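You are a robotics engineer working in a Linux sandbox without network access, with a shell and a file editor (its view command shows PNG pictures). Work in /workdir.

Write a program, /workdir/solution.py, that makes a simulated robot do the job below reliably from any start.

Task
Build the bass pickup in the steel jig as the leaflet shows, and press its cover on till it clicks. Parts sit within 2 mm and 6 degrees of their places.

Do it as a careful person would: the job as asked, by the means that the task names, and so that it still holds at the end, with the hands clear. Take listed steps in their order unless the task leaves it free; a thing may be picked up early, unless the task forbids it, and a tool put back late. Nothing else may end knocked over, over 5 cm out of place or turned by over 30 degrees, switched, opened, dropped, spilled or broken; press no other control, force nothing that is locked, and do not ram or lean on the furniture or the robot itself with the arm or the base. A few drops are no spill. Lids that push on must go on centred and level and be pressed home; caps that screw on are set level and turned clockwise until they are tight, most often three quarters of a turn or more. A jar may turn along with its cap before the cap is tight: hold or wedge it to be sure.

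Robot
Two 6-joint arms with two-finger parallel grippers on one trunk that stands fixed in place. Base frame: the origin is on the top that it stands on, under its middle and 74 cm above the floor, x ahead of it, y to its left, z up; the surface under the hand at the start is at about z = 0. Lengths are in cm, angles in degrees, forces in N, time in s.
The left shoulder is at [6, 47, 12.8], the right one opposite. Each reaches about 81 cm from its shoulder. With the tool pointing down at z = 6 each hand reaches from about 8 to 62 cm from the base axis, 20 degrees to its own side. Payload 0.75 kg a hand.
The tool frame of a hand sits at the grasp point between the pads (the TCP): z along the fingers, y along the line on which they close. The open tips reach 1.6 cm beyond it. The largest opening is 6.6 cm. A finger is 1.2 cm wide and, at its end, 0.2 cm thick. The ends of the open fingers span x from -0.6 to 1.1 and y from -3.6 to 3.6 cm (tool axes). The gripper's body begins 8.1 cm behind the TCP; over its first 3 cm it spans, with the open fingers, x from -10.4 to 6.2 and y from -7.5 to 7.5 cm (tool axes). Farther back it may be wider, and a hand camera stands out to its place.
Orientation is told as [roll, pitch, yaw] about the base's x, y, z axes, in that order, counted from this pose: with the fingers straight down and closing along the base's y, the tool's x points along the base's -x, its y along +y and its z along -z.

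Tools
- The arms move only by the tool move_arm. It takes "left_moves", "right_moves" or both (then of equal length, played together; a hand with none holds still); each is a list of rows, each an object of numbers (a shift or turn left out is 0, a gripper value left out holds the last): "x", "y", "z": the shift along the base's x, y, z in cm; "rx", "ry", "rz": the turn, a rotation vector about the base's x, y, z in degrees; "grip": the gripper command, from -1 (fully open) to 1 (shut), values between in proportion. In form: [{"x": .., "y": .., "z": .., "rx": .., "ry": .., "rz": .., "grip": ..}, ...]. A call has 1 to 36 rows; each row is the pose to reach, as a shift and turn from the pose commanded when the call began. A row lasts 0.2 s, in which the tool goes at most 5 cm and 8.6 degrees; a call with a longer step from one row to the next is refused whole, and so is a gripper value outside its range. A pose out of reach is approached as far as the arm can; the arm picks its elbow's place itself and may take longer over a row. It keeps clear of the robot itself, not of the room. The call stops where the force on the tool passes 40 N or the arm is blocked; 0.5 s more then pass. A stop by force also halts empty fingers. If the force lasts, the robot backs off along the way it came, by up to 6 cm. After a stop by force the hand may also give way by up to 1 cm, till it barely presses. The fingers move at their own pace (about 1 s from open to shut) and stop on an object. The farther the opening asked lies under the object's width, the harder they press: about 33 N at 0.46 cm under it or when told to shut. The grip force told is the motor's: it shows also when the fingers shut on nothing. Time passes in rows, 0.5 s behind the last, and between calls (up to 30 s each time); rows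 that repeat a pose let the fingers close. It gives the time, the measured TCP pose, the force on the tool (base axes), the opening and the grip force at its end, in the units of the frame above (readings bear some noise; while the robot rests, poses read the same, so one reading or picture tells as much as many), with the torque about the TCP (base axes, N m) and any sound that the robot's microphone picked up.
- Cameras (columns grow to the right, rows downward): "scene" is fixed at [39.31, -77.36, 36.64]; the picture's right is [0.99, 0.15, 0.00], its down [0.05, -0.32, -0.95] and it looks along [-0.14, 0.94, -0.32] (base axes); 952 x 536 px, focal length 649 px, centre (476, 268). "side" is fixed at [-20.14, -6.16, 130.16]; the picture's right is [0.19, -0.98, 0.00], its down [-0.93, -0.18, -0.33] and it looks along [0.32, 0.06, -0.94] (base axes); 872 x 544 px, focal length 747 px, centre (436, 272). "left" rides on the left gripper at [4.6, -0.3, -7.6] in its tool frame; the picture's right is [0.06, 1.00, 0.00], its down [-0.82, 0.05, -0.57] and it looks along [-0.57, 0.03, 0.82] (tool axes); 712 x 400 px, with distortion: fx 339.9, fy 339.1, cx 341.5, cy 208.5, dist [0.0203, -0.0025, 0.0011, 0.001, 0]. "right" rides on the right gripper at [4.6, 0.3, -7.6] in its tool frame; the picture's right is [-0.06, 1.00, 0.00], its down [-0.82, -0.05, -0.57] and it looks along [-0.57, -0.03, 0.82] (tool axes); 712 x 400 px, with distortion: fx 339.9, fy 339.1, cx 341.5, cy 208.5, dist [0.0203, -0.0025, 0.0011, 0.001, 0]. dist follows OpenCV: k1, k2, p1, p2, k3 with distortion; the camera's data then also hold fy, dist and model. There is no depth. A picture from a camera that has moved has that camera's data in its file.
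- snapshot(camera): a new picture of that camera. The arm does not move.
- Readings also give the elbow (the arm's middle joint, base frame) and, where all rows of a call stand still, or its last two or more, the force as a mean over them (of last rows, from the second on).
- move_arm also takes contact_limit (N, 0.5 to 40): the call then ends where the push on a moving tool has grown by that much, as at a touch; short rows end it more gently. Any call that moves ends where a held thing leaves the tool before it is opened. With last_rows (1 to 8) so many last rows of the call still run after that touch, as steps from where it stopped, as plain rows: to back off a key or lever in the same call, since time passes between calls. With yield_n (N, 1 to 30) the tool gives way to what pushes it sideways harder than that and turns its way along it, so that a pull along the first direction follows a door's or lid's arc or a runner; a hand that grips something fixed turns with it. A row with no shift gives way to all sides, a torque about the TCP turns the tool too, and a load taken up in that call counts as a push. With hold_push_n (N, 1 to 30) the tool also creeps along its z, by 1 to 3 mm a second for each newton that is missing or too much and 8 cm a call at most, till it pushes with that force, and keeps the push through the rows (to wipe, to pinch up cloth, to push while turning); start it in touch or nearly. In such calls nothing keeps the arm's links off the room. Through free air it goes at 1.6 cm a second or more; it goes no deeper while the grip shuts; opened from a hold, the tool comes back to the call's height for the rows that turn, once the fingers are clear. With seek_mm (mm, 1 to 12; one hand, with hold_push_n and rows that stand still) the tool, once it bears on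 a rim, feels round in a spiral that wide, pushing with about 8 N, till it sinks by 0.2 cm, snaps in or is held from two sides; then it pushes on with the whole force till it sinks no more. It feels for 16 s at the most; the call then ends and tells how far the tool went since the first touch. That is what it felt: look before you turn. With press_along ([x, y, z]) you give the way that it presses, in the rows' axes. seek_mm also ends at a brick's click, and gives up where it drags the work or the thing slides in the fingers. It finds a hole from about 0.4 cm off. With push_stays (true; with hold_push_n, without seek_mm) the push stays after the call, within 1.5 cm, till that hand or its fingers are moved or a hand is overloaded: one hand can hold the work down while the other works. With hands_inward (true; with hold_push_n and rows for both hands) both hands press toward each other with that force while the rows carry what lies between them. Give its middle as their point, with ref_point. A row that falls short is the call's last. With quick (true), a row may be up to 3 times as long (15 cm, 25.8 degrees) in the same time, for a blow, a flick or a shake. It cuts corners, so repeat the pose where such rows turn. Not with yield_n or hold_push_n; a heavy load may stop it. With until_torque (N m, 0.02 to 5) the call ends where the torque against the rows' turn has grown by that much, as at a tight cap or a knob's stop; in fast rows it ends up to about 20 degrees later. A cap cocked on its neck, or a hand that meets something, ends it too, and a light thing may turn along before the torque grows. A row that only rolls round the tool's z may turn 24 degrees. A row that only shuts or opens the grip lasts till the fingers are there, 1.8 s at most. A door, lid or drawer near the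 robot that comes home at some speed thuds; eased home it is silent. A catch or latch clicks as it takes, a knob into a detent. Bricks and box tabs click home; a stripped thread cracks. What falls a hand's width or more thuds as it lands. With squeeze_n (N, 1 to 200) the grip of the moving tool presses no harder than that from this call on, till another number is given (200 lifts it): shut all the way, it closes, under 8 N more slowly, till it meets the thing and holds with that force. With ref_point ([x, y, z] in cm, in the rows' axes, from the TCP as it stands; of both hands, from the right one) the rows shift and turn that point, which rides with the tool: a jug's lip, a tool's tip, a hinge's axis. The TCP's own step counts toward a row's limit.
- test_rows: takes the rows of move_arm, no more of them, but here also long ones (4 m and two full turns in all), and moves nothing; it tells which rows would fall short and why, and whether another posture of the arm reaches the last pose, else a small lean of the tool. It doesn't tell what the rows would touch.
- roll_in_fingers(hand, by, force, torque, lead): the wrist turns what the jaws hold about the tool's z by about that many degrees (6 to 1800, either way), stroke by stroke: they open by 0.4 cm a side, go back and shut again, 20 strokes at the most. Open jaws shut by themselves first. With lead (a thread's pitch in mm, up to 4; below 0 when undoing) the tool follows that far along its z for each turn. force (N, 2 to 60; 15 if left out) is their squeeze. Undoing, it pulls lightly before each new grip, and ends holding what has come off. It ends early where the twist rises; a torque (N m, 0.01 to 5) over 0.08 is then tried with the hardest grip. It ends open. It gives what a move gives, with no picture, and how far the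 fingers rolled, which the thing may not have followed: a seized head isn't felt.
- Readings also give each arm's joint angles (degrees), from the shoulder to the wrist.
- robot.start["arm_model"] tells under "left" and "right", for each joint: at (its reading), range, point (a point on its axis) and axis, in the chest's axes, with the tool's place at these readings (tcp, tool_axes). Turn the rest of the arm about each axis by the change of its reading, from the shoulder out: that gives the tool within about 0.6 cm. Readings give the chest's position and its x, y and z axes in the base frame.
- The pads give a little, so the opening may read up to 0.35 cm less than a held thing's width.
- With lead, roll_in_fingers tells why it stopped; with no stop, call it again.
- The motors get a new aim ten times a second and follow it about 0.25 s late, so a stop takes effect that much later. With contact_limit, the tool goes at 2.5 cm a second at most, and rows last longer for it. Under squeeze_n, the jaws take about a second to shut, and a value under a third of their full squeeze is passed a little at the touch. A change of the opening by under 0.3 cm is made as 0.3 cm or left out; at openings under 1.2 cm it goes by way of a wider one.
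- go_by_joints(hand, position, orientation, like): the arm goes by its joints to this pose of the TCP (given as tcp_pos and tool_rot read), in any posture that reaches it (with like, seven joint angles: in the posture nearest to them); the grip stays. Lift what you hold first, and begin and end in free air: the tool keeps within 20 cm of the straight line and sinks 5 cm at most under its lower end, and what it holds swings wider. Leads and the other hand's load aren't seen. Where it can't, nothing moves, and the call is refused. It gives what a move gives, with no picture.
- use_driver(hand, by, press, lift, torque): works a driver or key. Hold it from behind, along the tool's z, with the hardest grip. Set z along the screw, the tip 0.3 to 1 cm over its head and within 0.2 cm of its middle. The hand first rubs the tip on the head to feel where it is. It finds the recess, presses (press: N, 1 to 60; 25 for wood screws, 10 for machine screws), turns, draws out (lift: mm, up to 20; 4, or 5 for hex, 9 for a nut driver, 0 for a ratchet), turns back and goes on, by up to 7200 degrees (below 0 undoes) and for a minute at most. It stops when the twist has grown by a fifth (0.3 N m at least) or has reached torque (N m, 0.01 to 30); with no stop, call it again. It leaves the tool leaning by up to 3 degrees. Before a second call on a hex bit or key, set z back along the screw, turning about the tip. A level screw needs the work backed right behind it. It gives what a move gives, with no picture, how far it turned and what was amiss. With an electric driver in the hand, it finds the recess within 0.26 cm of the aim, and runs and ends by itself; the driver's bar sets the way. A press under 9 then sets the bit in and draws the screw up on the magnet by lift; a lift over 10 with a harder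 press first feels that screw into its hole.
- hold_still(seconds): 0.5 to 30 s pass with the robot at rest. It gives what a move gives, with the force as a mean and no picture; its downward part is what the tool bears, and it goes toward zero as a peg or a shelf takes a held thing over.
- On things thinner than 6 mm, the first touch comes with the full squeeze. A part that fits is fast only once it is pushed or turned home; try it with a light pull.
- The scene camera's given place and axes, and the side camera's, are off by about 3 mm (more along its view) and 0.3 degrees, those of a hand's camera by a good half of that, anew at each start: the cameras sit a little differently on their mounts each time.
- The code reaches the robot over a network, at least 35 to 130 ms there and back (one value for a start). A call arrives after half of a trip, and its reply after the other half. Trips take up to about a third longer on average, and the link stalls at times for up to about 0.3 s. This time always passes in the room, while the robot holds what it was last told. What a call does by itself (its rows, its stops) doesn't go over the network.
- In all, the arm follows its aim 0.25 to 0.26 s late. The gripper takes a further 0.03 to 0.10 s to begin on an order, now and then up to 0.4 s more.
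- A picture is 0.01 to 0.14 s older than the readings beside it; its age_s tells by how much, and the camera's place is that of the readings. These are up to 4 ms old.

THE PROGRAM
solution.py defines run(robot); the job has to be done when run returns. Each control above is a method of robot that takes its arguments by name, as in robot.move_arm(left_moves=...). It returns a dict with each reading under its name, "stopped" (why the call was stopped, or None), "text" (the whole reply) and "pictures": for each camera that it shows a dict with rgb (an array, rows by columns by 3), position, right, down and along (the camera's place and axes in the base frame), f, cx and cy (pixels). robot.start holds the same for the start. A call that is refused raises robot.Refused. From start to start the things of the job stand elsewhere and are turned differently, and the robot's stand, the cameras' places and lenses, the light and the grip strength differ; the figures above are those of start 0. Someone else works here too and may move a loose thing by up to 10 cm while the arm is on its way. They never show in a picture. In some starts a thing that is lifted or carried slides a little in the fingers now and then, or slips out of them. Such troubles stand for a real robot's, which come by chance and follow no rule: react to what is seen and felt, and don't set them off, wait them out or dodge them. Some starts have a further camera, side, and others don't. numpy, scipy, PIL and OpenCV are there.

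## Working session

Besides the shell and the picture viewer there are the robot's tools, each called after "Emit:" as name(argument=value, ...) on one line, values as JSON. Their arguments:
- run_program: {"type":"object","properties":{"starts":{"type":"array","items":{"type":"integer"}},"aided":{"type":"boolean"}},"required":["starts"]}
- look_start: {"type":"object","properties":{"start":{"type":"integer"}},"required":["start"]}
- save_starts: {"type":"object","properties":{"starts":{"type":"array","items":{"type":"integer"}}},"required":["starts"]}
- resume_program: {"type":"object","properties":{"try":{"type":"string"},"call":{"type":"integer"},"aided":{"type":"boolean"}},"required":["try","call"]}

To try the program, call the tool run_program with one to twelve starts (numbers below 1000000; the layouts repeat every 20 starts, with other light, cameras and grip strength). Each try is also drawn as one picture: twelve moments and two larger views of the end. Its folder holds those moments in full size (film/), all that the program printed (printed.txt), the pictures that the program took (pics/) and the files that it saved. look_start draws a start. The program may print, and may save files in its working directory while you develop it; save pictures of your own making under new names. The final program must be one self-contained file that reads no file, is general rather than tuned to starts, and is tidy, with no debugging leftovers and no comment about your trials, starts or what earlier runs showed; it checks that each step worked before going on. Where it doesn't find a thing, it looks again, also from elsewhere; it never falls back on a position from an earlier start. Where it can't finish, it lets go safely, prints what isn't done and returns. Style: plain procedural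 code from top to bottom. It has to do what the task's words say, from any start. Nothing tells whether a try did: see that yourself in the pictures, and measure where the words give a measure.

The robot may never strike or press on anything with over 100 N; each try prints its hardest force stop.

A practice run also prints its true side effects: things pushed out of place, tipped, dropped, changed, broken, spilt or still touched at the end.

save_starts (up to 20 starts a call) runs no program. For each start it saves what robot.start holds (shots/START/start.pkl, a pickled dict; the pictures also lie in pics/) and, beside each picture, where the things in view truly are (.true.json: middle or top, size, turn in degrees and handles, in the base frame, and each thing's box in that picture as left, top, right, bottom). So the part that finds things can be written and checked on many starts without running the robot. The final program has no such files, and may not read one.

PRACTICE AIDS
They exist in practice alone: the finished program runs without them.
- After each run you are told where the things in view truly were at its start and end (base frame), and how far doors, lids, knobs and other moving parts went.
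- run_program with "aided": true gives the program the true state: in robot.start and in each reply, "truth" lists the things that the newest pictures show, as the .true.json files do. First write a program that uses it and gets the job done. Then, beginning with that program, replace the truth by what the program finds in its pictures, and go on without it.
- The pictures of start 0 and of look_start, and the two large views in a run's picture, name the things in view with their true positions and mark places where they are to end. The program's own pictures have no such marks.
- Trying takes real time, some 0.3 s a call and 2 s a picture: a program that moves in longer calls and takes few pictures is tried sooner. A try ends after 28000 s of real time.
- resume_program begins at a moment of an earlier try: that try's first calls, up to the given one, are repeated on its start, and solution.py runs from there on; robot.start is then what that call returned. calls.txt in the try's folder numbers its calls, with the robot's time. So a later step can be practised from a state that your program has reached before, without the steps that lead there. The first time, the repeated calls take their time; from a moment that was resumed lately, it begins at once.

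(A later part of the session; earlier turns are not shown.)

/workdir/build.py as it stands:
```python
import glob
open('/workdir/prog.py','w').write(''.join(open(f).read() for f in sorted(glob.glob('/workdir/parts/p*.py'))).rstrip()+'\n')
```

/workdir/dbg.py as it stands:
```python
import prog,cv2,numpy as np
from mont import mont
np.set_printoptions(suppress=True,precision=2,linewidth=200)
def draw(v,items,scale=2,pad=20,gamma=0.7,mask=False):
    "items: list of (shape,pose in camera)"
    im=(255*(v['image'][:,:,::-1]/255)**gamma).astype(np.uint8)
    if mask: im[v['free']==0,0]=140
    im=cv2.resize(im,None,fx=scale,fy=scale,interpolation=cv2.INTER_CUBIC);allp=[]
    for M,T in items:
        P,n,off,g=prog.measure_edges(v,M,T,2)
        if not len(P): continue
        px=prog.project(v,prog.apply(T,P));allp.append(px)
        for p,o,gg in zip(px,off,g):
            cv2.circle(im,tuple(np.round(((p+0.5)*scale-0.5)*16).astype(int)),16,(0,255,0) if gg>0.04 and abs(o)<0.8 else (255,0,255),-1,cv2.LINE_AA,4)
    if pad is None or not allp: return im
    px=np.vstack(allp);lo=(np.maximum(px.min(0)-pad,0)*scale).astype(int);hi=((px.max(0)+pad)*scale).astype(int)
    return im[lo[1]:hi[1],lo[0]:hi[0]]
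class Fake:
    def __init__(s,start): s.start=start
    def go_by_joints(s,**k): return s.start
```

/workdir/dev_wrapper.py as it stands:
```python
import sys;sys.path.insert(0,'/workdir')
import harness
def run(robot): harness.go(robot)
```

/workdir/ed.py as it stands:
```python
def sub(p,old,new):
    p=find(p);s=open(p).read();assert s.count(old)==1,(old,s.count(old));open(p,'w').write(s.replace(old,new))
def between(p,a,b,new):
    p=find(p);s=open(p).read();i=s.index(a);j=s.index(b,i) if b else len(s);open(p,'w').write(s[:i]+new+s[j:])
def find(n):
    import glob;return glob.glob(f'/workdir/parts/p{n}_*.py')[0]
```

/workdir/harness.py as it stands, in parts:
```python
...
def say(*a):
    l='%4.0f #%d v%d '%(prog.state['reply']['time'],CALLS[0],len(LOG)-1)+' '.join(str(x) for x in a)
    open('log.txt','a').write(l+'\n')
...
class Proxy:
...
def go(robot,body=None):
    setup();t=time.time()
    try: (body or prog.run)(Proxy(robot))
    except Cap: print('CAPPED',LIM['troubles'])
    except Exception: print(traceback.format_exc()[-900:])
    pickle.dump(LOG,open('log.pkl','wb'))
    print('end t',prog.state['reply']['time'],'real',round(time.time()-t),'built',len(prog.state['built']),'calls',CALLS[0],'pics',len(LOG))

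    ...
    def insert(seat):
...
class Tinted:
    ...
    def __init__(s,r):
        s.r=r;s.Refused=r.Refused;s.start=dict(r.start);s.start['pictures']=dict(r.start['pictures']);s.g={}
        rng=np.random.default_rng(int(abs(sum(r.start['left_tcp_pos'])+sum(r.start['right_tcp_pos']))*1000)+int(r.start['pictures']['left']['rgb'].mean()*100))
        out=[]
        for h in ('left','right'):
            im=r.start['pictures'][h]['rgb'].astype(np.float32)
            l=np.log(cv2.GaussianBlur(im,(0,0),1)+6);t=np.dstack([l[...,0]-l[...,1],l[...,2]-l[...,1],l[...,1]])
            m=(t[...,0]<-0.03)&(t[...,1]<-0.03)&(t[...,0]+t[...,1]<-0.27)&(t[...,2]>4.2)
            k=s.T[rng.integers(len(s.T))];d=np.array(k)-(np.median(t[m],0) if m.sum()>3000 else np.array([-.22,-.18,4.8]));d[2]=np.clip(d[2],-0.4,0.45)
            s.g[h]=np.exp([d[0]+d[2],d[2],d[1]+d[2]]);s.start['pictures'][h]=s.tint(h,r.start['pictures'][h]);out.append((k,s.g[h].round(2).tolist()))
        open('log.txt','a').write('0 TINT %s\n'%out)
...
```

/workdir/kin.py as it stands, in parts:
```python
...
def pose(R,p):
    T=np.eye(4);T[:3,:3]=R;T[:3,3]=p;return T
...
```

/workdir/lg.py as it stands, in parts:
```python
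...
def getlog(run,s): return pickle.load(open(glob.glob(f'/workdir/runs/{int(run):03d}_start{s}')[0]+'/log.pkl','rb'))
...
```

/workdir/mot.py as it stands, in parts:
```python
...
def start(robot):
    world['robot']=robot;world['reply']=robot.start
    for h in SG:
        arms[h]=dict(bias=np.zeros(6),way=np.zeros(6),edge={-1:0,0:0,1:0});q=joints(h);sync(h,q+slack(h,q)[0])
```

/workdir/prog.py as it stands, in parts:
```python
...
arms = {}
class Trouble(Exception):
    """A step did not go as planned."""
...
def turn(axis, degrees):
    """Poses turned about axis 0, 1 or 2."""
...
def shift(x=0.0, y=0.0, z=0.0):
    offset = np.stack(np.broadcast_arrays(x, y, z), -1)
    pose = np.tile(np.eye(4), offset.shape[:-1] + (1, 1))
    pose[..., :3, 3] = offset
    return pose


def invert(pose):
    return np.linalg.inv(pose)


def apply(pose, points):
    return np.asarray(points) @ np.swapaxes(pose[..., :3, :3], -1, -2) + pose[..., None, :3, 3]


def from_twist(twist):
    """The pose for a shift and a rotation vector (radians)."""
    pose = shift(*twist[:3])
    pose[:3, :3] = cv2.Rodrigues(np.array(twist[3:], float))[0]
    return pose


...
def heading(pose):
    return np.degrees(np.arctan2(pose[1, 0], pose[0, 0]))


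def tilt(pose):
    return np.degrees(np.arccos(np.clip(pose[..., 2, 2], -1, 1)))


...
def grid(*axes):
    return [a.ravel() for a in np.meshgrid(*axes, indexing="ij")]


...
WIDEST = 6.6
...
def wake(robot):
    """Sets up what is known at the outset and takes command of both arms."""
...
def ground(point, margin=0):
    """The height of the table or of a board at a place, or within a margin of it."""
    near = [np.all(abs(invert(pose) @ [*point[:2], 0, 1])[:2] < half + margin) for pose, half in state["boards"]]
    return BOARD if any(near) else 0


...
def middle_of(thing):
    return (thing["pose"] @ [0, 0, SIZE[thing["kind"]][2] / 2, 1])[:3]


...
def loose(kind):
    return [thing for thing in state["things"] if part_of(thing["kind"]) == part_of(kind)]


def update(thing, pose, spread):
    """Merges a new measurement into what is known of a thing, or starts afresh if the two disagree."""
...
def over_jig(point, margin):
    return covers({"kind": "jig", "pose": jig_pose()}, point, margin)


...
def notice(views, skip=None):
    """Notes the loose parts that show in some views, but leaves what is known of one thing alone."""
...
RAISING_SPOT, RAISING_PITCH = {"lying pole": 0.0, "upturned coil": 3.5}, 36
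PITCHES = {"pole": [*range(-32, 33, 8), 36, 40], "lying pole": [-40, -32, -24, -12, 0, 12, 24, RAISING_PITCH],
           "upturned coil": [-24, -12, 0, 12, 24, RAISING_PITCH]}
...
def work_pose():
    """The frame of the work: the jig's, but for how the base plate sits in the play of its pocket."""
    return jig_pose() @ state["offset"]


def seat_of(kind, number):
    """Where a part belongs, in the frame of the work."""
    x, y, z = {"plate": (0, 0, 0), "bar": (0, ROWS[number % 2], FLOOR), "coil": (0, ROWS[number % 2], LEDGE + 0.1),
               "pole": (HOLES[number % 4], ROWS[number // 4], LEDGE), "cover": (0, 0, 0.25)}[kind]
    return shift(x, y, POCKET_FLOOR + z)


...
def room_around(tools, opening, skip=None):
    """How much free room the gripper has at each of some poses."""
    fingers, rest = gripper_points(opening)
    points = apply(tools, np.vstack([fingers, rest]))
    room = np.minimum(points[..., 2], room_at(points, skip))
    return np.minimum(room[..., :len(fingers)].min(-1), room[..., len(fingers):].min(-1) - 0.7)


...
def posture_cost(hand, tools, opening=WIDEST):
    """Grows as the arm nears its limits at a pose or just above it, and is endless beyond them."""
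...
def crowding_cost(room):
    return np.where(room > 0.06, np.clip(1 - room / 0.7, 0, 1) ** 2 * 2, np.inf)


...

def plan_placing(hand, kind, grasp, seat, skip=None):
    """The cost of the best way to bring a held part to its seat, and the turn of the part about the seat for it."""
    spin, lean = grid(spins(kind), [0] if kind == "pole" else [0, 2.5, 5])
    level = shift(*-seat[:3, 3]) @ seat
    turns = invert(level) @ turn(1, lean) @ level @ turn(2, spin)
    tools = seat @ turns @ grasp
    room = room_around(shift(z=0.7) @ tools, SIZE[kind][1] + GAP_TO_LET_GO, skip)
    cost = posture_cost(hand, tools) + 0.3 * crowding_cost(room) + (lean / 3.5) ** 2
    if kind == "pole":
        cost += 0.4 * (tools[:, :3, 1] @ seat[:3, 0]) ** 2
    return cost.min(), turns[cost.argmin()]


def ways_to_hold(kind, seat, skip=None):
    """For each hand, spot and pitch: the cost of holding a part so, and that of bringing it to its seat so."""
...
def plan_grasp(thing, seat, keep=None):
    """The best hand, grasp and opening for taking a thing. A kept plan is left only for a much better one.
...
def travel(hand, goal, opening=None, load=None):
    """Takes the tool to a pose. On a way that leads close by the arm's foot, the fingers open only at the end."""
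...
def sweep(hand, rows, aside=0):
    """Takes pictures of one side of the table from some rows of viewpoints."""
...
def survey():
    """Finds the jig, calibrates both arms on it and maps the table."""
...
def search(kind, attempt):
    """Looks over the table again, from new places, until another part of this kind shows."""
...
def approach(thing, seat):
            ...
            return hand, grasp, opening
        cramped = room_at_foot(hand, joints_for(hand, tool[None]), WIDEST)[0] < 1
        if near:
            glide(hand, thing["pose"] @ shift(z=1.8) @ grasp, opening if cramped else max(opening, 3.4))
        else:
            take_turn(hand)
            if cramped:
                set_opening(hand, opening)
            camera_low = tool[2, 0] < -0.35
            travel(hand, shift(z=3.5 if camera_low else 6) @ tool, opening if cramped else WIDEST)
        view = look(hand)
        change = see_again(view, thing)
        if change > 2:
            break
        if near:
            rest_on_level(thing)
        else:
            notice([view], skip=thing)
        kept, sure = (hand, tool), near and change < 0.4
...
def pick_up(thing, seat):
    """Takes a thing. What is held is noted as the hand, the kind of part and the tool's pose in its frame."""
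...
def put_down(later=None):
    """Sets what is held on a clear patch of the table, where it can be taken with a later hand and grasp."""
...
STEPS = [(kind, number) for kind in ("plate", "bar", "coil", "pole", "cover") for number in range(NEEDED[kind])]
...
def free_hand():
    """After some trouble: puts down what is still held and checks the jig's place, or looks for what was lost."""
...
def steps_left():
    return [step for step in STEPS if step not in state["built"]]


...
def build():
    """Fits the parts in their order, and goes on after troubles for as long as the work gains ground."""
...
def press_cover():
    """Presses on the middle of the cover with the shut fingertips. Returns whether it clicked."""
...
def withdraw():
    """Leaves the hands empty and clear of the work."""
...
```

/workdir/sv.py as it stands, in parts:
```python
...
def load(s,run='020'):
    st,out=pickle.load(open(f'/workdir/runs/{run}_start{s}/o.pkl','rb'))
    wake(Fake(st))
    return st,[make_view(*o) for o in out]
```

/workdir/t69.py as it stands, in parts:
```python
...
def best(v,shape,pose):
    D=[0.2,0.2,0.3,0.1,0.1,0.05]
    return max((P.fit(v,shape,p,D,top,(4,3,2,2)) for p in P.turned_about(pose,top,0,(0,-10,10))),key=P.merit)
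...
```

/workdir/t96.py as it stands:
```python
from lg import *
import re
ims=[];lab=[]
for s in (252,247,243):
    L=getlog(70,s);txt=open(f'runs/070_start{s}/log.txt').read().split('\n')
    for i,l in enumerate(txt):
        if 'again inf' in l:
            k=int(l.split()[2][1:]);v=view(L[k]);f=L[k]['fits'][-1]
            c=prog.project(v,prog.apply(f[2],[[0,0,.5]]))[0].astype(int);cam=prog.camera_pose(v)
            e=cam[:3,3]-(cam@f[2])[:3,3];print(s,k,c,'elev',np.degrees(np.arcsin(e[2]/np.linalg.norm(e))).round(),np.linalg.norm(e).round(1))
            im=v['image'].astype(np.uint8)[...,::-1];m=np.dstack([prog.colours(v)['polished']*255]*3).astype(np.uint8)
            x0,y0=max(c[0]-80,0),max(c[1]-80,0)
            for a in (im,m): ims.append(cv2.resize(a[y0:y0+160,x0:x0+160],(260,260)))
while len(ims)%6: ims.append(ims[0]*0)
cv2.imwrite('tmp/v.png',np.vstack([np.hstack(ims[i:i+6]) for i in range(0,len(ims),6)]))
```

```bash
cd /workdir; cat > t97.py <<'E'
from lg import *
L=getlog(71,257);last=None
for k,e in enumerate(L):
    T=e['truth'];T=T['things'] if isinstance(T,dict) else T
    for t in T or []:
        if t['name']=='wound coil' and t['centre'][1]<20:
            c=(t['centre'],t.get('yaw',t.get('turned',t.get('turn_deg'))))
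            if c!=last: print(k,e['call'],t);last=c
E
python3 t97.py | cut -c1-250; tail -32 runs/071_start257/log.txt | cut -c1-170
```

```text
0 4 {'name': 'wound coil', 'centre': [32.3, 15.4, 1.6], 'size': [9.0, 2.2, 1.3], 'yaw': 41.0, 'tilt': 0, 'foot_top_z': [0.9, 2.2]}
 214 #99 v29    settle mm [-0.5 -0.2 -0.5] [-0.   0.   0.1]
 215 #100 v29  picked left w 0.8 pinch [-0.03  0.    0.46] axis [ 0.53  0.   -0.85] q [ 54.  30.  94.  40.  42. -79.]
 215 #100 v29  place lying pole [29.  4.] -90
 225 #103 v29    settle mm [-0.1 -0.2 -0. ] [-0.2  0.1  0.3]
 229 #105 v29 TRY -40 0
 233 #107 v30   again 0.07 lying pole [28.99  3.93  0.48] sh 0.00/0 | est-true [-0.1 -0.1 -0. ] tilt 0/90
 237 #109 v31   again 0.01 lying pole [29.    3.92  0.49] sh 0.00/0 | est-true [-0.1 -0.1 -0. ] tilt 0/90
 242 #112 v31    settle mm [-0.1  0.3 -0.4] [0.1 0.1 0.2]
 244 #113 v31  picked left w 0.8 pinch [0.03 0.   0.5 ] axis [ 0.64  0.   -0.77] q [ 52.  21. 115.  68.  24. -94.]
 244 #113 v31  place lying pole [33.  4.] 0
 258 #116 v31    settle mm [ 0.5  0.9 -0.5] [0.2 0.1 0.3]
 262 #118 v31 TRY -32 30
 266 #120 v32   again 0.04 lying pole [32.99  3.96  0.47] sh 0.00/0 | est-true [ 0.2  0.2 -0. ] tilt 0/90
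 269 #122 v33   again 0.02 lying pole [32.99  3.98  0.48] sh 0.00/0 | est-true [ 0.2  0.2 -0. ] tilt 0/90
 275 #126 v33    settle mm [ 0.8 -0.7 -1.1] [-0.  -0.   0.1]
 277 #127 v33  picked left w 0.8 pinch [-0.03  0.    0.53] axis [ 0.53  0.   -0.85] q [ 70.  42.  71. -31.  76. 115.]
 277 #127 v33  place lying pole [33.  8.] -90
 291 #130 v33    settle mm [-2.7 -0.  -0.1] [ 0.2  0.8 -0.1]
 296 #132 v33 TRY -40 -30
 307 #136 v34   again 0.33 lying pole [33.27  8.19  0.49] sh 0.00/0 | est-true [ 0.1  0.3 -0. ] tilt 0/90
 311 #138 v35   again 0.03 lying pole [33.26  8.21  0.5 ] sh 0.00/0 | est-true [0.1 0.3 0. ] tilt 0/90
 316 #141 v35    settle mm [-0.5  0.1 -1.2] [-0.  -0.2  0.1]
 318 #142 v35  picked left w 0.8 pinch [0.03 0.   0.57] axis [ 0.64  0.   -0.77] q [ 69.  46.  69. -33.  89. 130.]
 318 #142 v35  place lying pole [29.  8.] 60
 326 #144 v35    settle mm [-0.7  0.5  0.1] [-0.   0.3  0.1]
 330 #146 v35 TRY -40 15
 334 #148 v36   again 0.44 lying pole [29.25  8.36  0.51] sh 0.00/0 | est-true [0.1 0.3 0. ] tilt 0/90
 338 #150 v37   again 0.02 lying pole [29.27  8.37  0.51] sh 0.00/0 | est-true [0.1 0.3 0. ] tilt 0/90
 346 #155 v37    settle mm [-0.   0.8 -1.1] [ 0.2 -0.  -0.1]
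 348 #156 v37  picked left w 0.8 pinch [-0.07  0.    0.57] axis [ 0.64  0.   -0.77] q [ 68.  52.  56. -21. 105. 148.]
 348 #156 v37  place lying pole [33. 12.] 30
 357 #158 v37    settle mm [-0.6  1.4  0.1] [ 0.3  0.  -0.1]
```

```bash
cd /workdir; cat > t98.py <<'E'
import os;os.environ['OMP_NUM_THREADS']='1';os.environ['OPENBLAS_NUM_THREADS']='1'
import sys,pickle,copy,numpy as np,prog as P,multiprocessing as mp,collections
lay=pickle.load(open('tmp/lay.pkl','rb'))
st,ar,_=copy.deepcopy(lay[2]);S=P.state;S.update({'tried':[],**st});P.arms.update(ar)
for h in ar: ar[h]['refused']=[];ar[h]['errors']*=0
bars=[t for t in st['things'] if t['kind']=='bar'];j0=st['jig'].copy()
def one(seed):
    rng=np.random.default_rng(seed)
    jx,jy=rng.choice([15,15,20,20,25,30,35]),rng.choice([-2,3,8,13])
    kind=rng.choice(['plate','coil','coil','cover','pole','pole'])
    S['jig']=np.array([jx,jy,90.]);S['leaflet']=(jx+18,jy-22,jy+22)
    S['boards']=[(P.shift(jx+2,jy+s*20.5),np.array([12.6,8.6])) for s in(1,-1)]
    n={'plate':0,'coil':3+rng.integers(2),'pole':5+rng.integers(8),'cover':13}[kind];S['built']=P.STEPS[:n]
    S['things']=[]
    home={'plate':(9,20.5),'coil':(2.5,20.5),'cover':(8,-20.5),'pole':(-3,-22)}[kind]
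    l,w,h=P.SIZE[kind]
    for _ in range(1000):
        r=(16 if kind=='pole' else 13)*np.sqrt(rng.random());a=rng.random()*6.283
        x,y=jx+home[0]+r*np.cos(a),jy+home[1]+r*np.sin(a);pose=P.shift(x,y)@P.turn(2,rng.random()*180)
        pts=P.apply(pose,np.stack(P.grid(np.linspace(-l/2,l/2,9),[-w/2,0,w/2],[0]),1))
        if np.hypot(pts[:,0],pts[:,1]).min()<9 or np.hypot(pts[:,0]-6,abs(pts[:,1])-47).min()<12 or pts[:,0].max()>jx+16.5: continue
        if any(P.over_jig(p,1.5) for p in pts): continue
        on=np.array([P.ground(p) for p in pts])>0
        if P.ground((x,y)): pose=P.shift(z=.9)@pose
        elif on.any():
            if kind=='pole': continue
            # lean on the edge
            c=P.apply(P.invert(pose),pts)[:,:2];best=None
            for ang in np.radians(np.arange(0,360,10)):
                d=np.array([np.cos(ang),np.sin(ang)]);s=c@d;s-=s.min()
                if s[on].min()<1.2: continue
                slope=.9/s[on].min();zc=slope*(-(c@d).min())
                if best is None or zc<best[0]: best=zc,slope,d
            if best is None or best[1]>.62: continue
            zc,slope,d=best;pose=pose@P.shift(z=zc)@P.from_twist([0,0,0,d[1]*np.arctan(slope),-d[0]*np.arctan(slope),0])
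        break
    t={'kind':kind,'pose':pose,'merit':1};S['things']=[t];seat=P.work_pose()@P.seat_of(*P.STEPS[n])
    info=(int(jx),int(jy),str(kind),int(n),round(x),round(y),round(P.heading(pose)),round(float(P.tilt(pose))))
    try: plan=P.plan_grasp(t,seat)
    except P.Trouble: return info,'TAKE'
    ways=P.ways_to_hold(kind,seat,t);best=min(p for _,p in ways.values())
    if not np.isfinite(best): return info,'SEAT'
    if P.plan_placing(plan[0],kind,plan[1],seat,t)[0]>best+P.DETOUR+1: return info,'regrasp'
    return info,'ok'
if __name__=='__main__':
    with mp.Pool(2) as p: R=p.map(one,range(int(sys.argv[1])),10)
    print(sorted(collections.Counter((i[2],o) for i,o in R).items()))
    for i,o in sorted(R):
        if o in('TAKE','SEAT'): print(o,i)
    print(sorted(collections.Counter((i[:3]) for i,o in R if o=='regrasp').items()))
E
time timeout 560 python3 t98.py 1600
```

```text
real	9m20.017s
user	0m0.387s
sys	0m0.104s
```

```bash
cd /workdir; pkill -f t98.py; timeout 100 python3 -c "
import t98,time
for s in range(12):
    t=time.time();print(t98.one(s),round(time.time()-t,2))"
```

```text
((30, 8, 'cover', 13, 39, -14, 164, 0), 'ok') 0.87
((20, 8, 'pole', 5, 11, 0, 76, 0), 'ok') 0.55
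((30, 3, 'plate', 0, 36, 21, 131, 0), 'ok') 0.22
((30, -2, 'coil', 3, 41, 24, 78, 0), 'ok') 0.98
((30, 13, 'pole', 12, 23, -12, 68, 0), 'ok') 0.53
((25, 13, 'plate', 0, 25, 41, 89, 0), 'ok') 0.22
((20, 8, 'cover', 13, 29, -13, 149, 0), 'ok') 1.56
((35, 8, 'pole', 9, 30, -7, 157, 0), 'ok') 0.65
((30, 3, 'coil', 4, 40, 15, 70, 0), 'ok') 1.27
((20, 13, 'pole', 5, 14, -23, 165, 0), 'ok') 0.3
((30, 13, 'coil', 3, 27, 33, 24, 0), 'ok') 1.09
((15, -2, 'pole', 9, 14, -22, 167, 0), 'ok') 0.59
```

```bash
cd /workdir; timeout 575 python3 t98.py 1000
```

```text
[(('coil', 'ok'), 325), (('coil', 'regrasp'), 1), (('cover', 'ok'), 165), (('cover', 'regrasp'), 5), (('plate', 'ok'), 157), (('pole', 'TAKE'), 7), (('pole', 'ok'), 340)]
TAKE (15, -2, 'pole', 8, -2, -18, 122, 0)
TAKE (15, 3, 'pole', 8, -3, -21, 7, 0)
TAKE (15, 8, 'pole', 5, 0, -11, 98, 0)
TAKE (15, 8, 'pole', 10, -3, -18, 110, 0)
TAKE (15, 8, 'pole', 11, -3, -10, 54, 0)
TAKE (15, 8, 'pole', 11, -2, -13, 14, 0)
TAKE (15, 8, 'pole', 11, -2, -12, 147, 0)
[((15, -2, 'coil'), 1), ((15, 8, 'cover'), 2), ((15, 13, 'cover'), 3)]
```

```bash
cd /workdir; python3 - <<'E'
from ed import *
sub(5,'''PITCHES = {"pole": [*range(-32, 33, 8), 36, 40], "lying''','''PITCHES = {"pole": [*range(-48, 33, 8), 36, 40], "lying''')
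sub(5,'''        cost += 0.4 * (tools[:, :3, 1] @ seat[:3, 0]) ** 2
''','''        cost += np.inf if camera_is_low(grasp) else 0.4 * (tools[:, :3, 1] @ seat[:3, 0]) ** 2
''')
sub(5,'''def plan_placing(''','''def camera_is_low(tool):
    """Whether the hand leans far over toward its camera's side."""
    return tool[2, 0] < -0.35


def plan_placing(''')
sub(7,'''            camera_low = tool[2, 0] < -0.35
            travel(hand, shift(z=3.5 if camera_low else 6) @ tool, opening if cramped else WIDEST)
''','''            travel(hand, shift(z=3.5 if camera_is_low(tool) else 6) @ tool, opening if cramped else WIDEST)
''')
E
python3 build.py; cat > t99.py <<'E'
import os;os.environ['OMP_NUM_THREADS']='1';os.environ['OPENBLAS_NUM_THREADS']='1'
import sys,pickle,copy,numpy as np,prog as P
lay=pickle.load(open('tmp/lay.pkl','rb'))
for k in sorted(lay):
    st=lay[k][0];p=min((P.middle_of(t) for t in st['things']),key=lambda p:p[0]);print(k,st['jig'][:2].round(),(p[:2]-st['jig'][:2]).round(1),end='; ')
print()
st,ar,_=copy.deepcopy(lay[2]);S=P.state;S.update({'tried':[],**st});P.arms.update(ar)
for h in ar: ar[h]['refused']=[];ar[h]['errors']*=0
S['things']=[];S['built']=P.STEPS[:5];jx,jy=15,8
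S['jig']=np.array([jx,jy,90.]);S['leaflet']=(jx+18,jy-22,jy+22)
S['boards']=[(P.shift(jx+2,jy+s*20.5),np.array([12.6,8.6])) for s in(1,-1)]
for x in (2,0,-1,-2,-3,-4):
    o=[]
    for y in range(-10,-36,-3):
        t={'kind':'pole','pose':P.shift(x,y)}
        try: h,g,_=P.plan_grasp(t,P.work_pose()@P.seat_of('pole',0));o.append('%4.0f'%np.degrees(np.arcsin(g[2,0])))
        except P.Trouble: o.append('   -')
    print('%3d'%x,*o)
E
python3 t99.py
```

```text
0 [30.  3.] [-13.3 -27.7]; 1 [25.  8.] [-13.7 -29.8]; 2 [30.  3.] [-16.7 -30.4]; 3 [20.  3.] [-18.  -31.8]; 4 [20.  3.] [-15.8 -25. ]; 5 [30. -2.] [-14.2 -28.2]; 6 [15. -2.] [-13.9 -28.5]; 7 [29.  8.] [-15.2 -25.5]; 8 [31.  8.] [-11.2 -29. ]; 9 [25. -2.] [-14.3 -23.2]; 10 [35.  8.] [-16.7 -33.2]; 11 [30.  3.] [-15.5 -26.5]; 12 [25.  3.] [-15.1 -20.9]; 13 [15.  8.] [-14.3 -28.2]; 14 [30. 13.] [-15.8 -24.1]; 15 [26.  8.] [-12.7 -32.8]; 16 [15.  3.] [-12.9 -28.7]; 17 [20.  3.] [-12.2 -35.5]; 18 [25. -2.] [-14.1 -21.1]; 
  2   40   36   36   32   32   32   32   32   40
  0  -48   40   40   40   36   36   36   36  -48
 -1    -  -48   40   40   40   36   40   40   40
 -2    -  -48  -48  -48   40   40   40   40  -48
 -3    -    -    -  -48  -48   40   40  -48    -
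 -4    -    -    -    -  -48  -48  -48  -48    -
```

```bash
cd /workdir; cat >> harness.py <<'E'

def far_test(robot):
    def body(r):
        P=prog;S=P.state;P.wake(r);P.survey();seat=P.work_pose()@P.seat_of('pole',0)
        keep=P.PITCHES['pole'],P.clear_place,P.plan_placing
        rng=np.random.default_rng(int(abs(r.start['left_tcp_pos'][0])*100))
        for p,(x,y) in ((40,(-2,-27+rng.uniform(-2,2))),(-48,(-2.3,-19+rng.uniform(-1,1)))):
            P.PITCHES['pole']=[p];P.plan_placing=lambda h,*a:(0 if h=='right' else 99,None)
            def place(hand,kind,grasp,later=None):
                poses=P.shift(x,y)@P.turn(2,np.arange(0,360,5));c=P.posture_cost(hand,poses@grasp)+P.crowding_cost(P.room_around(poses@grasp,2));say('FORCED place',c.min())
                if not np.isfinite(c.min()): raise P.Trouble('no place')
                return poses[c.argmin()]
            for t in sorted(P.loose('pole'),key=lambda t:-t['pose'][0,3])[:4]:
                try:
                    P.clear_place=place;P.pick_up(t,seat);P.put_down();break
                except P.Trouble as e:
                    print(p,e);P.clear_place=keep[1];P.free_hand()
        P.PITCHES['pole'],P.clear_place,P.plan_placing=keep
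        S['things']=[t for t in S['things'] if 'pole' not in t['kind']]
        P.notice(P.sweep('right',(14,30,min(S['leaflet'][0]-8,46))));print([P.middle_of(t).round(1).tolist() for t in P.loose('pole')])
        try:
            P.build()
            if not P.steps_left() and P.press_cover(): print('CLICKED')
        except P.Trouble as e: print(e)
        P.withdraw()
    go(robot,body)
E
cat > solution.py <<'E'
import sys;sys.path.insert(0,'/workdir')
import harness
def run(robot): harness.far_test(robot)
E
```

```text
(no output)
```

Emit:
run_program(starts=[240,258], aided=true)

```text
start 240: the program ran to its end; ended at 971 s after 524 calls; force stops 0; side effects: none; picture: runs/072_start240/film.png
truly, at the start (base frame, cm): base plate middle [40.8, 23.5, 1.8], turned -90.0 degrees; ferrite bar middle [22.2, 23.5, 2.0], turned -90.0 degrees; wound coil middle [37.5, 13.8, 1.2], turned 6.0 degrees; ferrite bar middle [26.8, 23.5, 2.0], turned -90.0 degrees; wound coil middle [22.9, 32.6, 1.5], turned -70.0 degrees; pole piece middle [40.9, -21.9, 1.8], turned 163.0 degrees; pole piece middle [17.4, -20.8, 0.9], turned 127.0 degrees; pole piece middle [16.8, -24.7, 0.9], turned 5.0 degrees; pole piece middle [18.6, -32.4, 0.9], turned 89.0 degrees; pole piece middle [42.5, -15.5, 1.8], turned -98.0 degrees; pole piece middle [35.4, -20.3, 1.8], turned 56.0 degrees; pole piece middle [34.4, -25.7, 1.8], turned -50.0 degrees; pole piece middle [34.0, -13.7, 1.8], turned -93.0 degrees; pickup cover middle [42.7, -8.5, 2.0], turned -91.0 degrees; steel pickup jig middle [30.0, 3.0, 1.0], turned -90.0 degrees; coil board middle [32.0, 23.5, 0.8], turned -90.0 degrees
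truly, at the end (base frame, cm): base plate middle [30.0, 3.0, 2.6], turned 90.0 degrees; ferrite bar middle [28.9, 3.1, 2.4], turned -90.0 degrees; wound coil middle [31.2, 3.0, 3.5], turned 90.0 degrees; ferrite bar middle [31.2, 3.0, 2.4], turned -90.0 degrees; wound coil middle [28.9, 3.1, 3.5], turned -90.0 degrees; pole piece middle [28.9, 4.0, 3.7], turned 101.0 degrees; pole piece middle [31.2, 2.2, 3.7], turned -89.0 degrees; pole piece middle [31.2, 0.4, 3.7], turned 149.0 degrees; pole piece middle [31.2, 4.0, 3.7], turned -48.0 degrees; pole piece middle [31.2, 5.8, 3.7], turned -89.0 degrees; pole piece middle [28.9, 5.8, 3.7], turned -33.0 degrees; pole piece middle [28.9, 2.2, 3.7], turned -144.0 degrees; pole piece middle [28.9, 0.4, 3.7], turned 180.0 degrees; pickup cover middle [30.0, 3.0, 3.2], turned -90.0 degrees; coil board middle [32.0, 23.5, 0.8], turned -90.0 degrees; pole board middle [32.8, -17.5, 0.7], turned -90.0 degrees
-48 the pole is not where it was
-48 the pole is not where it was
-48 the pole is not where it was
-48 the pole is not where it was
[[16.4, -24.6, 0.9], [17.0, -20.6, 0.9], [18.1, -32.2, 0.9], [33.6, -13.7, 1.8], [33.9, -25.7, 1.7], [34.9, -20.3, 1.8], [40.5, -21.9, 1.8]]
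CLICKED
end t 970.8 real 1103 built 14 calls 524 pics 175

start 258: the program ran to its end; ended at 940 s after 493 calls; force stops 0; side effects: none; picture: runs/072_start258/film.png
truly, at the start (base frame, cm): base plate middle [38.2, 9.4, 1.7], turned -77.0 degrees; ferrite bar middle [17.2, 18.5, 2.0], turned -90.0 degrees; wound coil middle [16.7, 10.6, 1.6], turned -180.0 degrees; ferrite bar middle [21.8, 18.5, 2.0], turned -90.0 degrees; wound coil middle [30.2, 13.3, 1.6], turned -87.0 degrees; pole piece middle [21.6, -21.3, 1.8], turned 27.0 degrees; pole piece middle [10.7, -22.9, 0.9], turned 118.0 degrees; pole piece middle [16.0, -30.7, 1.8], turned -25.0 degrees; pole piece middle [11.8, -34.4, 0.9], turned 121.0 degrees; pole piece middle [40.3, -13.7, 0.9], turned 179.0 degrees; pole piece middle [35.4, -29.9, 1.8], turned 1.0 degrees; pole piece middle [37.8, -18.9, 1.8], turned 19.0 degrees; pole piece middle [26.6, -16.0, 1.8], turned -50.0 degrees; pickup cover middle [28.6, -23.4, 2.1], turned 7.0 degrees; coil board middle [27.0, 18.5, 0.8], turned -90.0 degrees; leaflet middle [52.5, -2.0, 13.3], turned -90.0 degrees
truly, at the end (base frame, cm): base plate middle [25.0, -1.9, 2.6], turned -90.0 degrees; ferrite bar middle [26.2, -1.9, 2.4], turned -90.0 degrees; wound coil middle [26.2, -1.9, 3.5], turned -90.0 degrees; ferrite bar middle [23.9, -1.9, 2.4], turned -90.0 degrees; wound coil middle [23.9, -2.0, 3.5], turned -90.0 degrees; pole piece middle [26.2, -2.9, 3.7], turned -31.0 degrees; pole piece middle [26.2, -4.7, 3.7], turned 29.0 degrees; pole piece middle [23.9, -2.8, 3.7], turned 2.0 degrees; pole piece middle [23.9, -1.0, 3.7], turned -30.0 degrees; pole piece middle [26.2, 0.7, 3.7], turned -17.0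 degrees; pole piece middle [26.2, -1.0, 3.7], turned 90.0 degrees; pole piece middle [23.9, 0.8, 3.7], turned -179.0 degrees; pole piece middle [23.9, -4.6, 3.7], turned -30.0 degrees; pickup cover middle [25.0, -1.9, 3.2], turned 90.0 degrees; pole board middle [27.0, -22.5, 0.7], turned -90.0 degrees; coil board middle [27.0, 18.5, 0.8], turned -90.0 degrees
-48 the pole is not where it was
-48 the pole is not where it was
-48 the pole is not where it was
-48 the pole is not where it was
[[10.7, -23.0, 0.9], [11.7, -34.5, 0.9], [16.0, -30.7, 1.8], [21.5, -21.3, 1.8], [26.5, -15.9, 1.8], [37.7, -18.8, 1.8], [35.4, -29.8, 1.8]]
CLICKED
end t 939.9 real 1100 built 14 calls 493 pics 167
```

```bash
cd /workdir; sed -i 's/for s in (252,247,243)/for s in (240,258)/; s/getlog(70,s)/getlog(72,s)/; s/runs\/070_/runs\/072_/' t96.py; python3 t96.py; grep -n "again\|TROUBLE\|searched\|FORCED" runs/072_start240/log.txt | sed -n 1,16p | cut -c1-200;  grep -n "searched" -A8 runs/072_start240/log.txt | cut -c1-200
```

```text
240 32 [347   4] elev 40.0 12.5
240 35 [339   3] elev 40.0 12.1
240 39 [346  55] elev 34.0 11.4
240 43 [340  56] elev 33.0 11.1
258 26 [334   4] elev 40.0 12.9
258 30 [335  47] elev 34.0 11.7
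258 34 [331  54] elev 34.0 11.8
258 40 [329  56] elev 34.0 11.9
2: 159 #79 v30   again 0.08 pole [ 42.11 -15.43   1.86] sh 0.00/0 | est-true [-0.4  0.1  0.1] tilt 0/0
3: 162 #81 v31   again 0.05 pole [ 42.13 -15.39   1.88] sh 0.00/0 | est-true [-0.4  0.1  0.1] tilt 0/0
6: 169 #85 v31 FORCED place 0.11823765153917587
8: 191 #93 v32   again inf pole [ 40.51 -21.84   1.77] sh 0.00/0 | est-true [-0.4  0.1 -0. ] tilt 0/0
10: 199 #97 v34 TROUBLE in approach the pole is not where it was
11: 208 #100 v35   again inf pole [ 34.92 -20.26   1.8 ] sh 0.00/0 | est-true [-0.5  0.  -0. ] tilt 0/0
13: 218 #105 v37 TROUBLE in approach the pole is not where it was
14: 228 #108 v38   again 0.11 pole [ 33.98 -25.68   1.64] sh 0.00/0 | est-true [-0.4  0.  -0.2] tilt 0/0
15: 231 #110 v39   again inf pole [ 33.98 -25.68   1.64] sh 0.00/0 | est-true [-0.4  0.  -0.2] tilt 0/0
17: 242 #115 v41 TROUBLE in approach the pole is not where it was
18: 251 #118 v42   again 0.06 pole [ 33.64 -13.66   1.78] sh 0.00/0 | est-true [-0.4  0.  -0. ] tilt 0/0
19: 255 #120 v43   again inf pole [ 33.64 -13.66   1.78] sh 0.00/0 | est-true [-0.4  0.  -0. ] tilt 0/0
21: 266 #125 v45 TROUBLE in approach the pole is not where it was
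23: 310 #147 v55   again 0.14 plate [40.63 23.44  1.35] sh 0.97/237 | est-true [-0.2 -0.1 -0.1] tilt 1/0
24: 315 #149 v56   again 0.04 plate [40.66 23.41  1.36] sh 0.97/235 | est-true [-0.1 -0.1 -0.1] tilt 1/0
38: 350 #168 v62   again 0.14 bar [22.07 23.67  1.91] sh 0.90/52 | est-true [-0.1  0.2 -0.1] tilt 0/0
221: 848 #455 v153  searched ('pole', 1) co[42.3 -8.5  2.1]0.94 ba[46.5  3.5  1.4]0.65 po[ -2.1 -26.3   0.9]0.94
222- 848 #455 v153 PART pole 7
223- 851 #457 v154   again 0.12 pole [ -1.99 -26.25   0.97] sh 0.00/0 | est-true [-0.5  0.3  0.1] tilt 0/0
224- 854 #459 v155   again 0.02 pole [ -1.99 -26.24   0.98] sh 0.00/0 | est-true [-0.5  0.4  0.1] tilt 0/0
225- 860 #463 v155    settle mm [-0.1 -1.1  0.3] [-0.4  0.3  0. ]
226- 861 #464 v155  picked right w 0.78 pinch [0.01 0.   1.45] axis [-0.64  0.   -0.77] q [ 75.  -1. 148.  45.  55.  38.]
227- 868 #467 v156    held mm [-0.4  0.   0. ] deg [-0.  0. -0.] sh 0.87/45 pinch [ 0.05 -0.    1.45] w 0.81
228- 868 #467 v156   aim side 2.22 h 2.16 top 0.87 -0.04 work [1.4 0.8 0.1] off [ 0.8 -0.2] sh 0.92/144 | est-true [-0.4  0.2 -0.1] tilt 1/0 F [-1.1, 0.6, 0.7]
229- 872 #470 v157   aim side 0.06 h 1.82 top 0.73 -0.01 work [0.9 0.3 1.1] off [ 0.8 -0.3] sh 0.87/158 | est-true [-0.3  0.2  0. ] tilt 0/0 F [2.3, 2.7, 5.0]
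```

View /workdir/tmp/v.png

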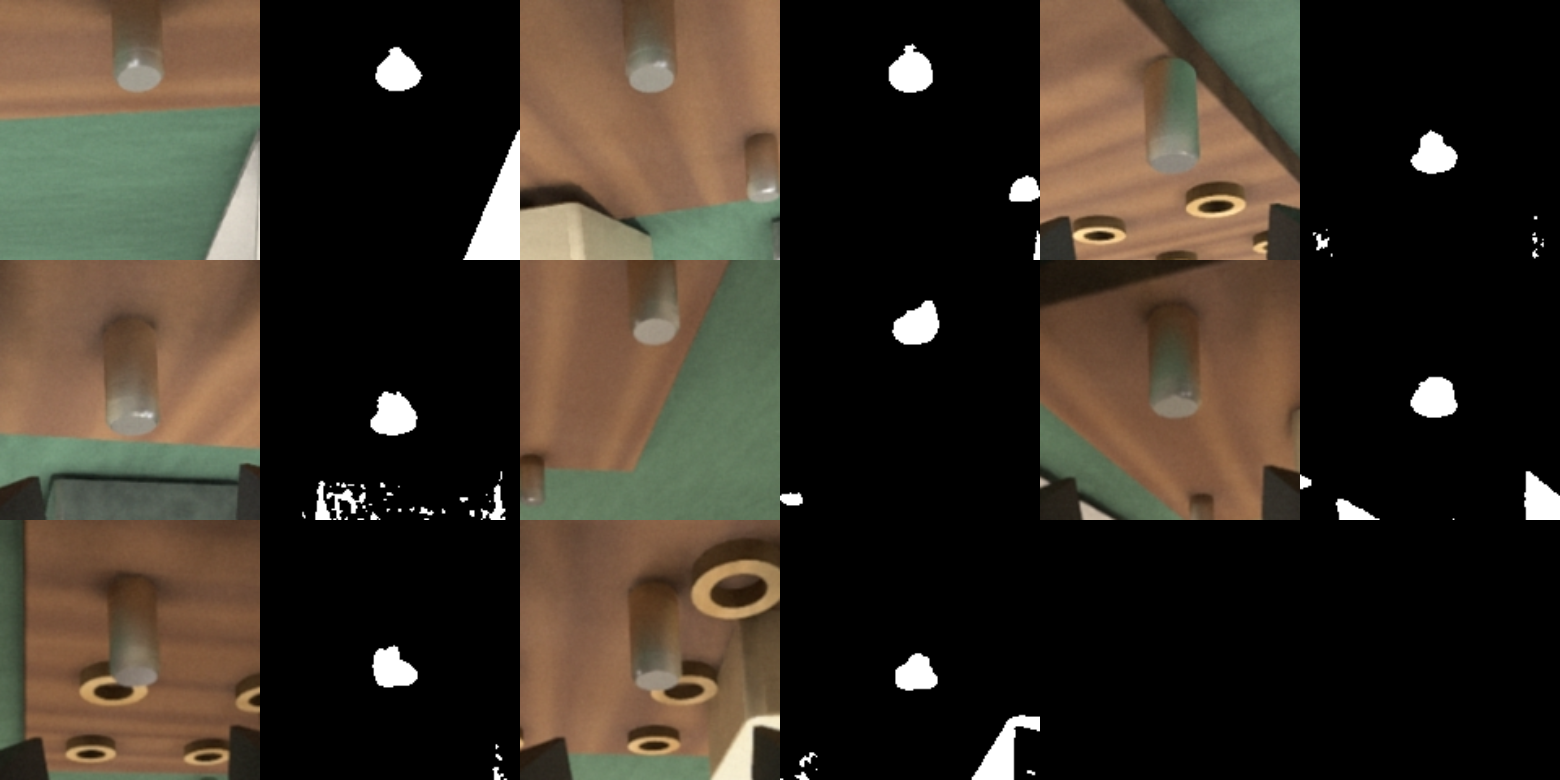

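```bash
cd /workdir; python3 - <<'E'
from ed import *
sub(5,'''range(-48, 33, 8), 36, 40]''','''range(-16, 33, 8), 36, 40]''')
sub(5,'''        cost += np.inf if camera_is_low(grasp) else 0.4 * (tools[:, :3, 1] @ seat[:3, 0]) ** 2
''','''        cost += 0.4 * (tools[:, :3, 1] @ seat[:3, 0]) ** 2
''')
sub(5,'''def camera_is_low(tool):
    """Whether the hand leans far over toward its camera's side."""
    return tool[2, 0] < -0.35


''','')
sub(7,'''            travel(hand, shift(z=3.5 if camera_is_low(tool) else 6) @ tool, opening if cramped else WIDEST)
''','''            camera_low = tool[2, 0] < -0.35
            travel(hand, shift(z=3.5 if camera_low else 6) @ tool, opening if cramped else WIDEST)
''')
E
python3 build.py; python3 t99.py | tail -6; sed 's/jx,jy=rng.choice(\[15,15,20,20,25,30,35\]),rng.choice(\[-2,3,8,13\])/jx,jy=[(40,3),(40,8),(40,-2),(40,13),(35,-7),(25,-7),(15,-7),(35,18),(25,18),(15,18)][seed%10]/' t98.py > t100.py; timeout 500 python3 t100.py 500
```

```text
  2   40   36   36   32   32   32   32   32   40
  0    -   40   40   40   36   36   36   36    -
 -1    -    -   40   40   40   36   40   40   40
 -2    -    -    -    -   40   40   40   40    -
 -3    -    -    -    -    -   40   40    -    -
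 -4    -    -    -    -    -    -    -    -    -
[(('coil', 'ok'), 156), (('coil', 'regrasp'), 4), (('cover', 'ok'), 89), (('cover', 'regrasp'), 1), (('plate', 'ok'), 80), (('pole', 'TAKE'), 2), (('pole', 'ok'), 168)]
TAKE (15, -7, 'pole', 6, -3, -34, 84, 0)
TAKE (15, -7, 'pole', 11, -4, -28, 178, 0)
[((15, -7, 'coil'), 4), ((15, 18, 'cover'), 1)]
```

```bash
cd /workdir; python3 - <<'E'
import glob,re,collections
seen={};n=set()
for f in sorted(glob.glob('runs/0*/log.txt')):
    run=int(f[5:8]);s=int(f.split('start')[1].split('/')[0])
    if run<30: continue
    T=open(f).read()
    if 'PART cover' in T and 'PART plate' in T: n.add(s)
    part=None;t0=0
    for l in T.split('\n'):
        if 'PART' in l: part=' '.join(l.split()[-2:])
        if 'picked' in l: t0=float(l.split()[0])
        m=re.search(r'REPLY move_arm stopped in row (\d+).*left the tool',l)
        if m: seen.setdefault((s,part),(int(m.group(1)),float(l.split()[0])-t0))
        elif 'slipped out' in l and 'TROUBLE' in l: seen.setdefault((s,part),('quiet',float(l.split()[0])-t0))
print(len(n),'whole runs')
for k,v in sorted(seen.items(),key=lambda kv:kv[0][1]): print(k,v,end='; ')
E
```

```text
114 whole runsTraceback (most recent call last):
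  File "<stdin>", line 16, in <module>
TypeError: '<' not supported between instances of 'NoneType' and 'str'
```

```bash
cd /workdir; python3 - <<'E'
import glob,re,collections
seen={};n=set()
for f in sorted(glob.glob('runs/0*/log.txt')):
    run=int(f[5:8]);s=int(f.split('start')[1].split('/')[0])
    if run<30: continue
    T=open(f).read()
    part='?';t0=0
    for l in T.split('\n'):
        if 'PART' in l: part=' '.join(l.split()[-2:])
        if 'picked' in l: t0=float(l.split()[0])
        m=re.search(r'REPLY move_arm stopped in row (\d+).*left the tool',l)
        if m: seen.setdefault((s,part),(int(m.group(1)),float(l.split()[0])-t0))
        elif 'slipped out' in l and 'TROUBLE' in l: seen.setdefault((s,part),('quiet',float(l.split()[0])-t0))
for k,v in sorted(seen.items(),key=lambda kv:kv[0][1]): print(k,v,end='; ')
E
```

```text
(143, '?') (7, 0.0); (0, 'coil 0') (11, 0.0); (102, 'coil 0') (6, 0.0); (113, 'coil 0') (8, 0.0); (116, 'coil 0') (12, 0.0); (238, 'coil 0') (7, 0.0); (22, 'coil 1') (12, 0.0); (116, 'coil 1') (7, 0.0); (118, 'coil 1') (9, 0.0); (156, 'coil 1') (6, 0.0); (238, 'coil 1') (7, 0.0); (64, 'cover 0') (7, 0.0); (105, 'cover 0') (18, 0.0); (118, 'cover 0') (7, 0.0); (13, 'plate 0') (6, 0.0); (47, 'plate 0') (7, 0.0); (0, 'plate 0') (8, 0.0); (104, 'plate 0') (8, 0.0); (153, 'plate 0') (7, 0.0); 
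```

```bash
cd /workdir; cp dev_wrapper.py solution.py; diff <(cat parts_c15/*.py) <(cat parts/*.py); cat sm.py | head -20
```

```text
1026c1026,1029
< PITCHES = {"pole": [*range(-32, 33, 8), 36, 40], **dict.fromkeys(RAISING_SPOT, [-24, -12, 0, 12, 24, RAISING_PITCH])}
---
> PITCHES = {"pole": [*range(-16, 33, 8), 36, 40], "lying pole": [-40, -32, -24, -12, 0, 12, 24, RAISING_PITCH],
>            "upturned coil": [-24, -12, 0, 12, 24, RAISING_PITCH]}
> # A lying pole may be taken askew, since the shutting fingers turn it square to them.
> SKEWS = {"lying pole": [0, -15, 15, -30, 30]}
1121c1124
< def grasp_pose(kind, spin, spot, pitch, roll):
---
> def grasp_pose(kind, spin, spot, pitch, roll, skew=0):
1125c1128,1129
<     return turn(2, spin) @ shift(spot, 0, height) @ turn(0, roll) @ turn(1, pitch) @ TOOL_DOWN @ shift(*-PINCH)
---
>     hand = turn(2, skew) @ turn(0, roll) @ turn(1, pitch) @ TOOL_DOWN @ shift(*-PINCH)
>     return turn(2, spin) @ shift(spot, 0, height) @ hand
1168c1172,1173
<         spin, option, roll = grid(spins(kind), range(len(options)), [0] if "pole" in kind else range(-20, 21, 5))
---
>         rolls = [0] if "pole" in kind else range(-20, 21, 5)
>         spin, option, roll, skew = grid(spins(kind), range(len(options)), rolls, SKEWS.get(kind, [0]))
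1170c1175
<         grasps = grasp_pose(kind, spin, spot, pitch, roll)
---
>         grasps = grasp_pose(kind, spin, spot, pitch, roll, skew)
1174c1179
<         cost = (cost + (roll / 6.5) ** 2 + crowding.min(0) + posture_cost(hand, tools, openings[0])
---
>         cost = (cost + (roll / 6.5) ** 2 + abs(skew) / 6 + crowding.min(0) + posture_cost(hand, tools, openings[0])
1459c1464,1465
<             travel(hand, shift(z=6) @ tool, opening if cramped else WIDEST)
---
>             camera_low = tool[2, 0] < -0.35
>             travel(hand, shift(z=3.5 if camera_low else 6) @ tool, opening if cramped else WIDEST)
1522c1528
<     if kind in RAISING_SPOT and tilt(grasp @ TOOL_DOWN) < RAISING_PITCH - 6:
---
>     if kind in RAISING_SPOT and np.degrees(np.arcsin(-grasp[0, 2])) < RAISING_PITCH - 6:
"sm.py RUN..: one line a try: troubles, tilts of built parts, catches"
import glob,re,sys
for r in sys.argv[1:]:
  for f in sorted(glob.glob(f'runs/{int(r):03d}*/log.txt')):
    T=open(f).read()
    tr=[re.sub(r'#\d+ |TROUBLE in |the commanded.*|was stopped: stopped in','',l.strip())[:75] for l in T.split('\n') if 'TROUBLE' in l]
    tilt=[m for m in re.findall(r'seated (\w+) .*tilt \d+/(\d+)',T) if int(m[1])>3]
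    print(f[5:-8],'caught',T.count('lowered False'),'tilted',tilt,'push',re.findall(r'PUSH (\d+ \w+)',T),tr)
```

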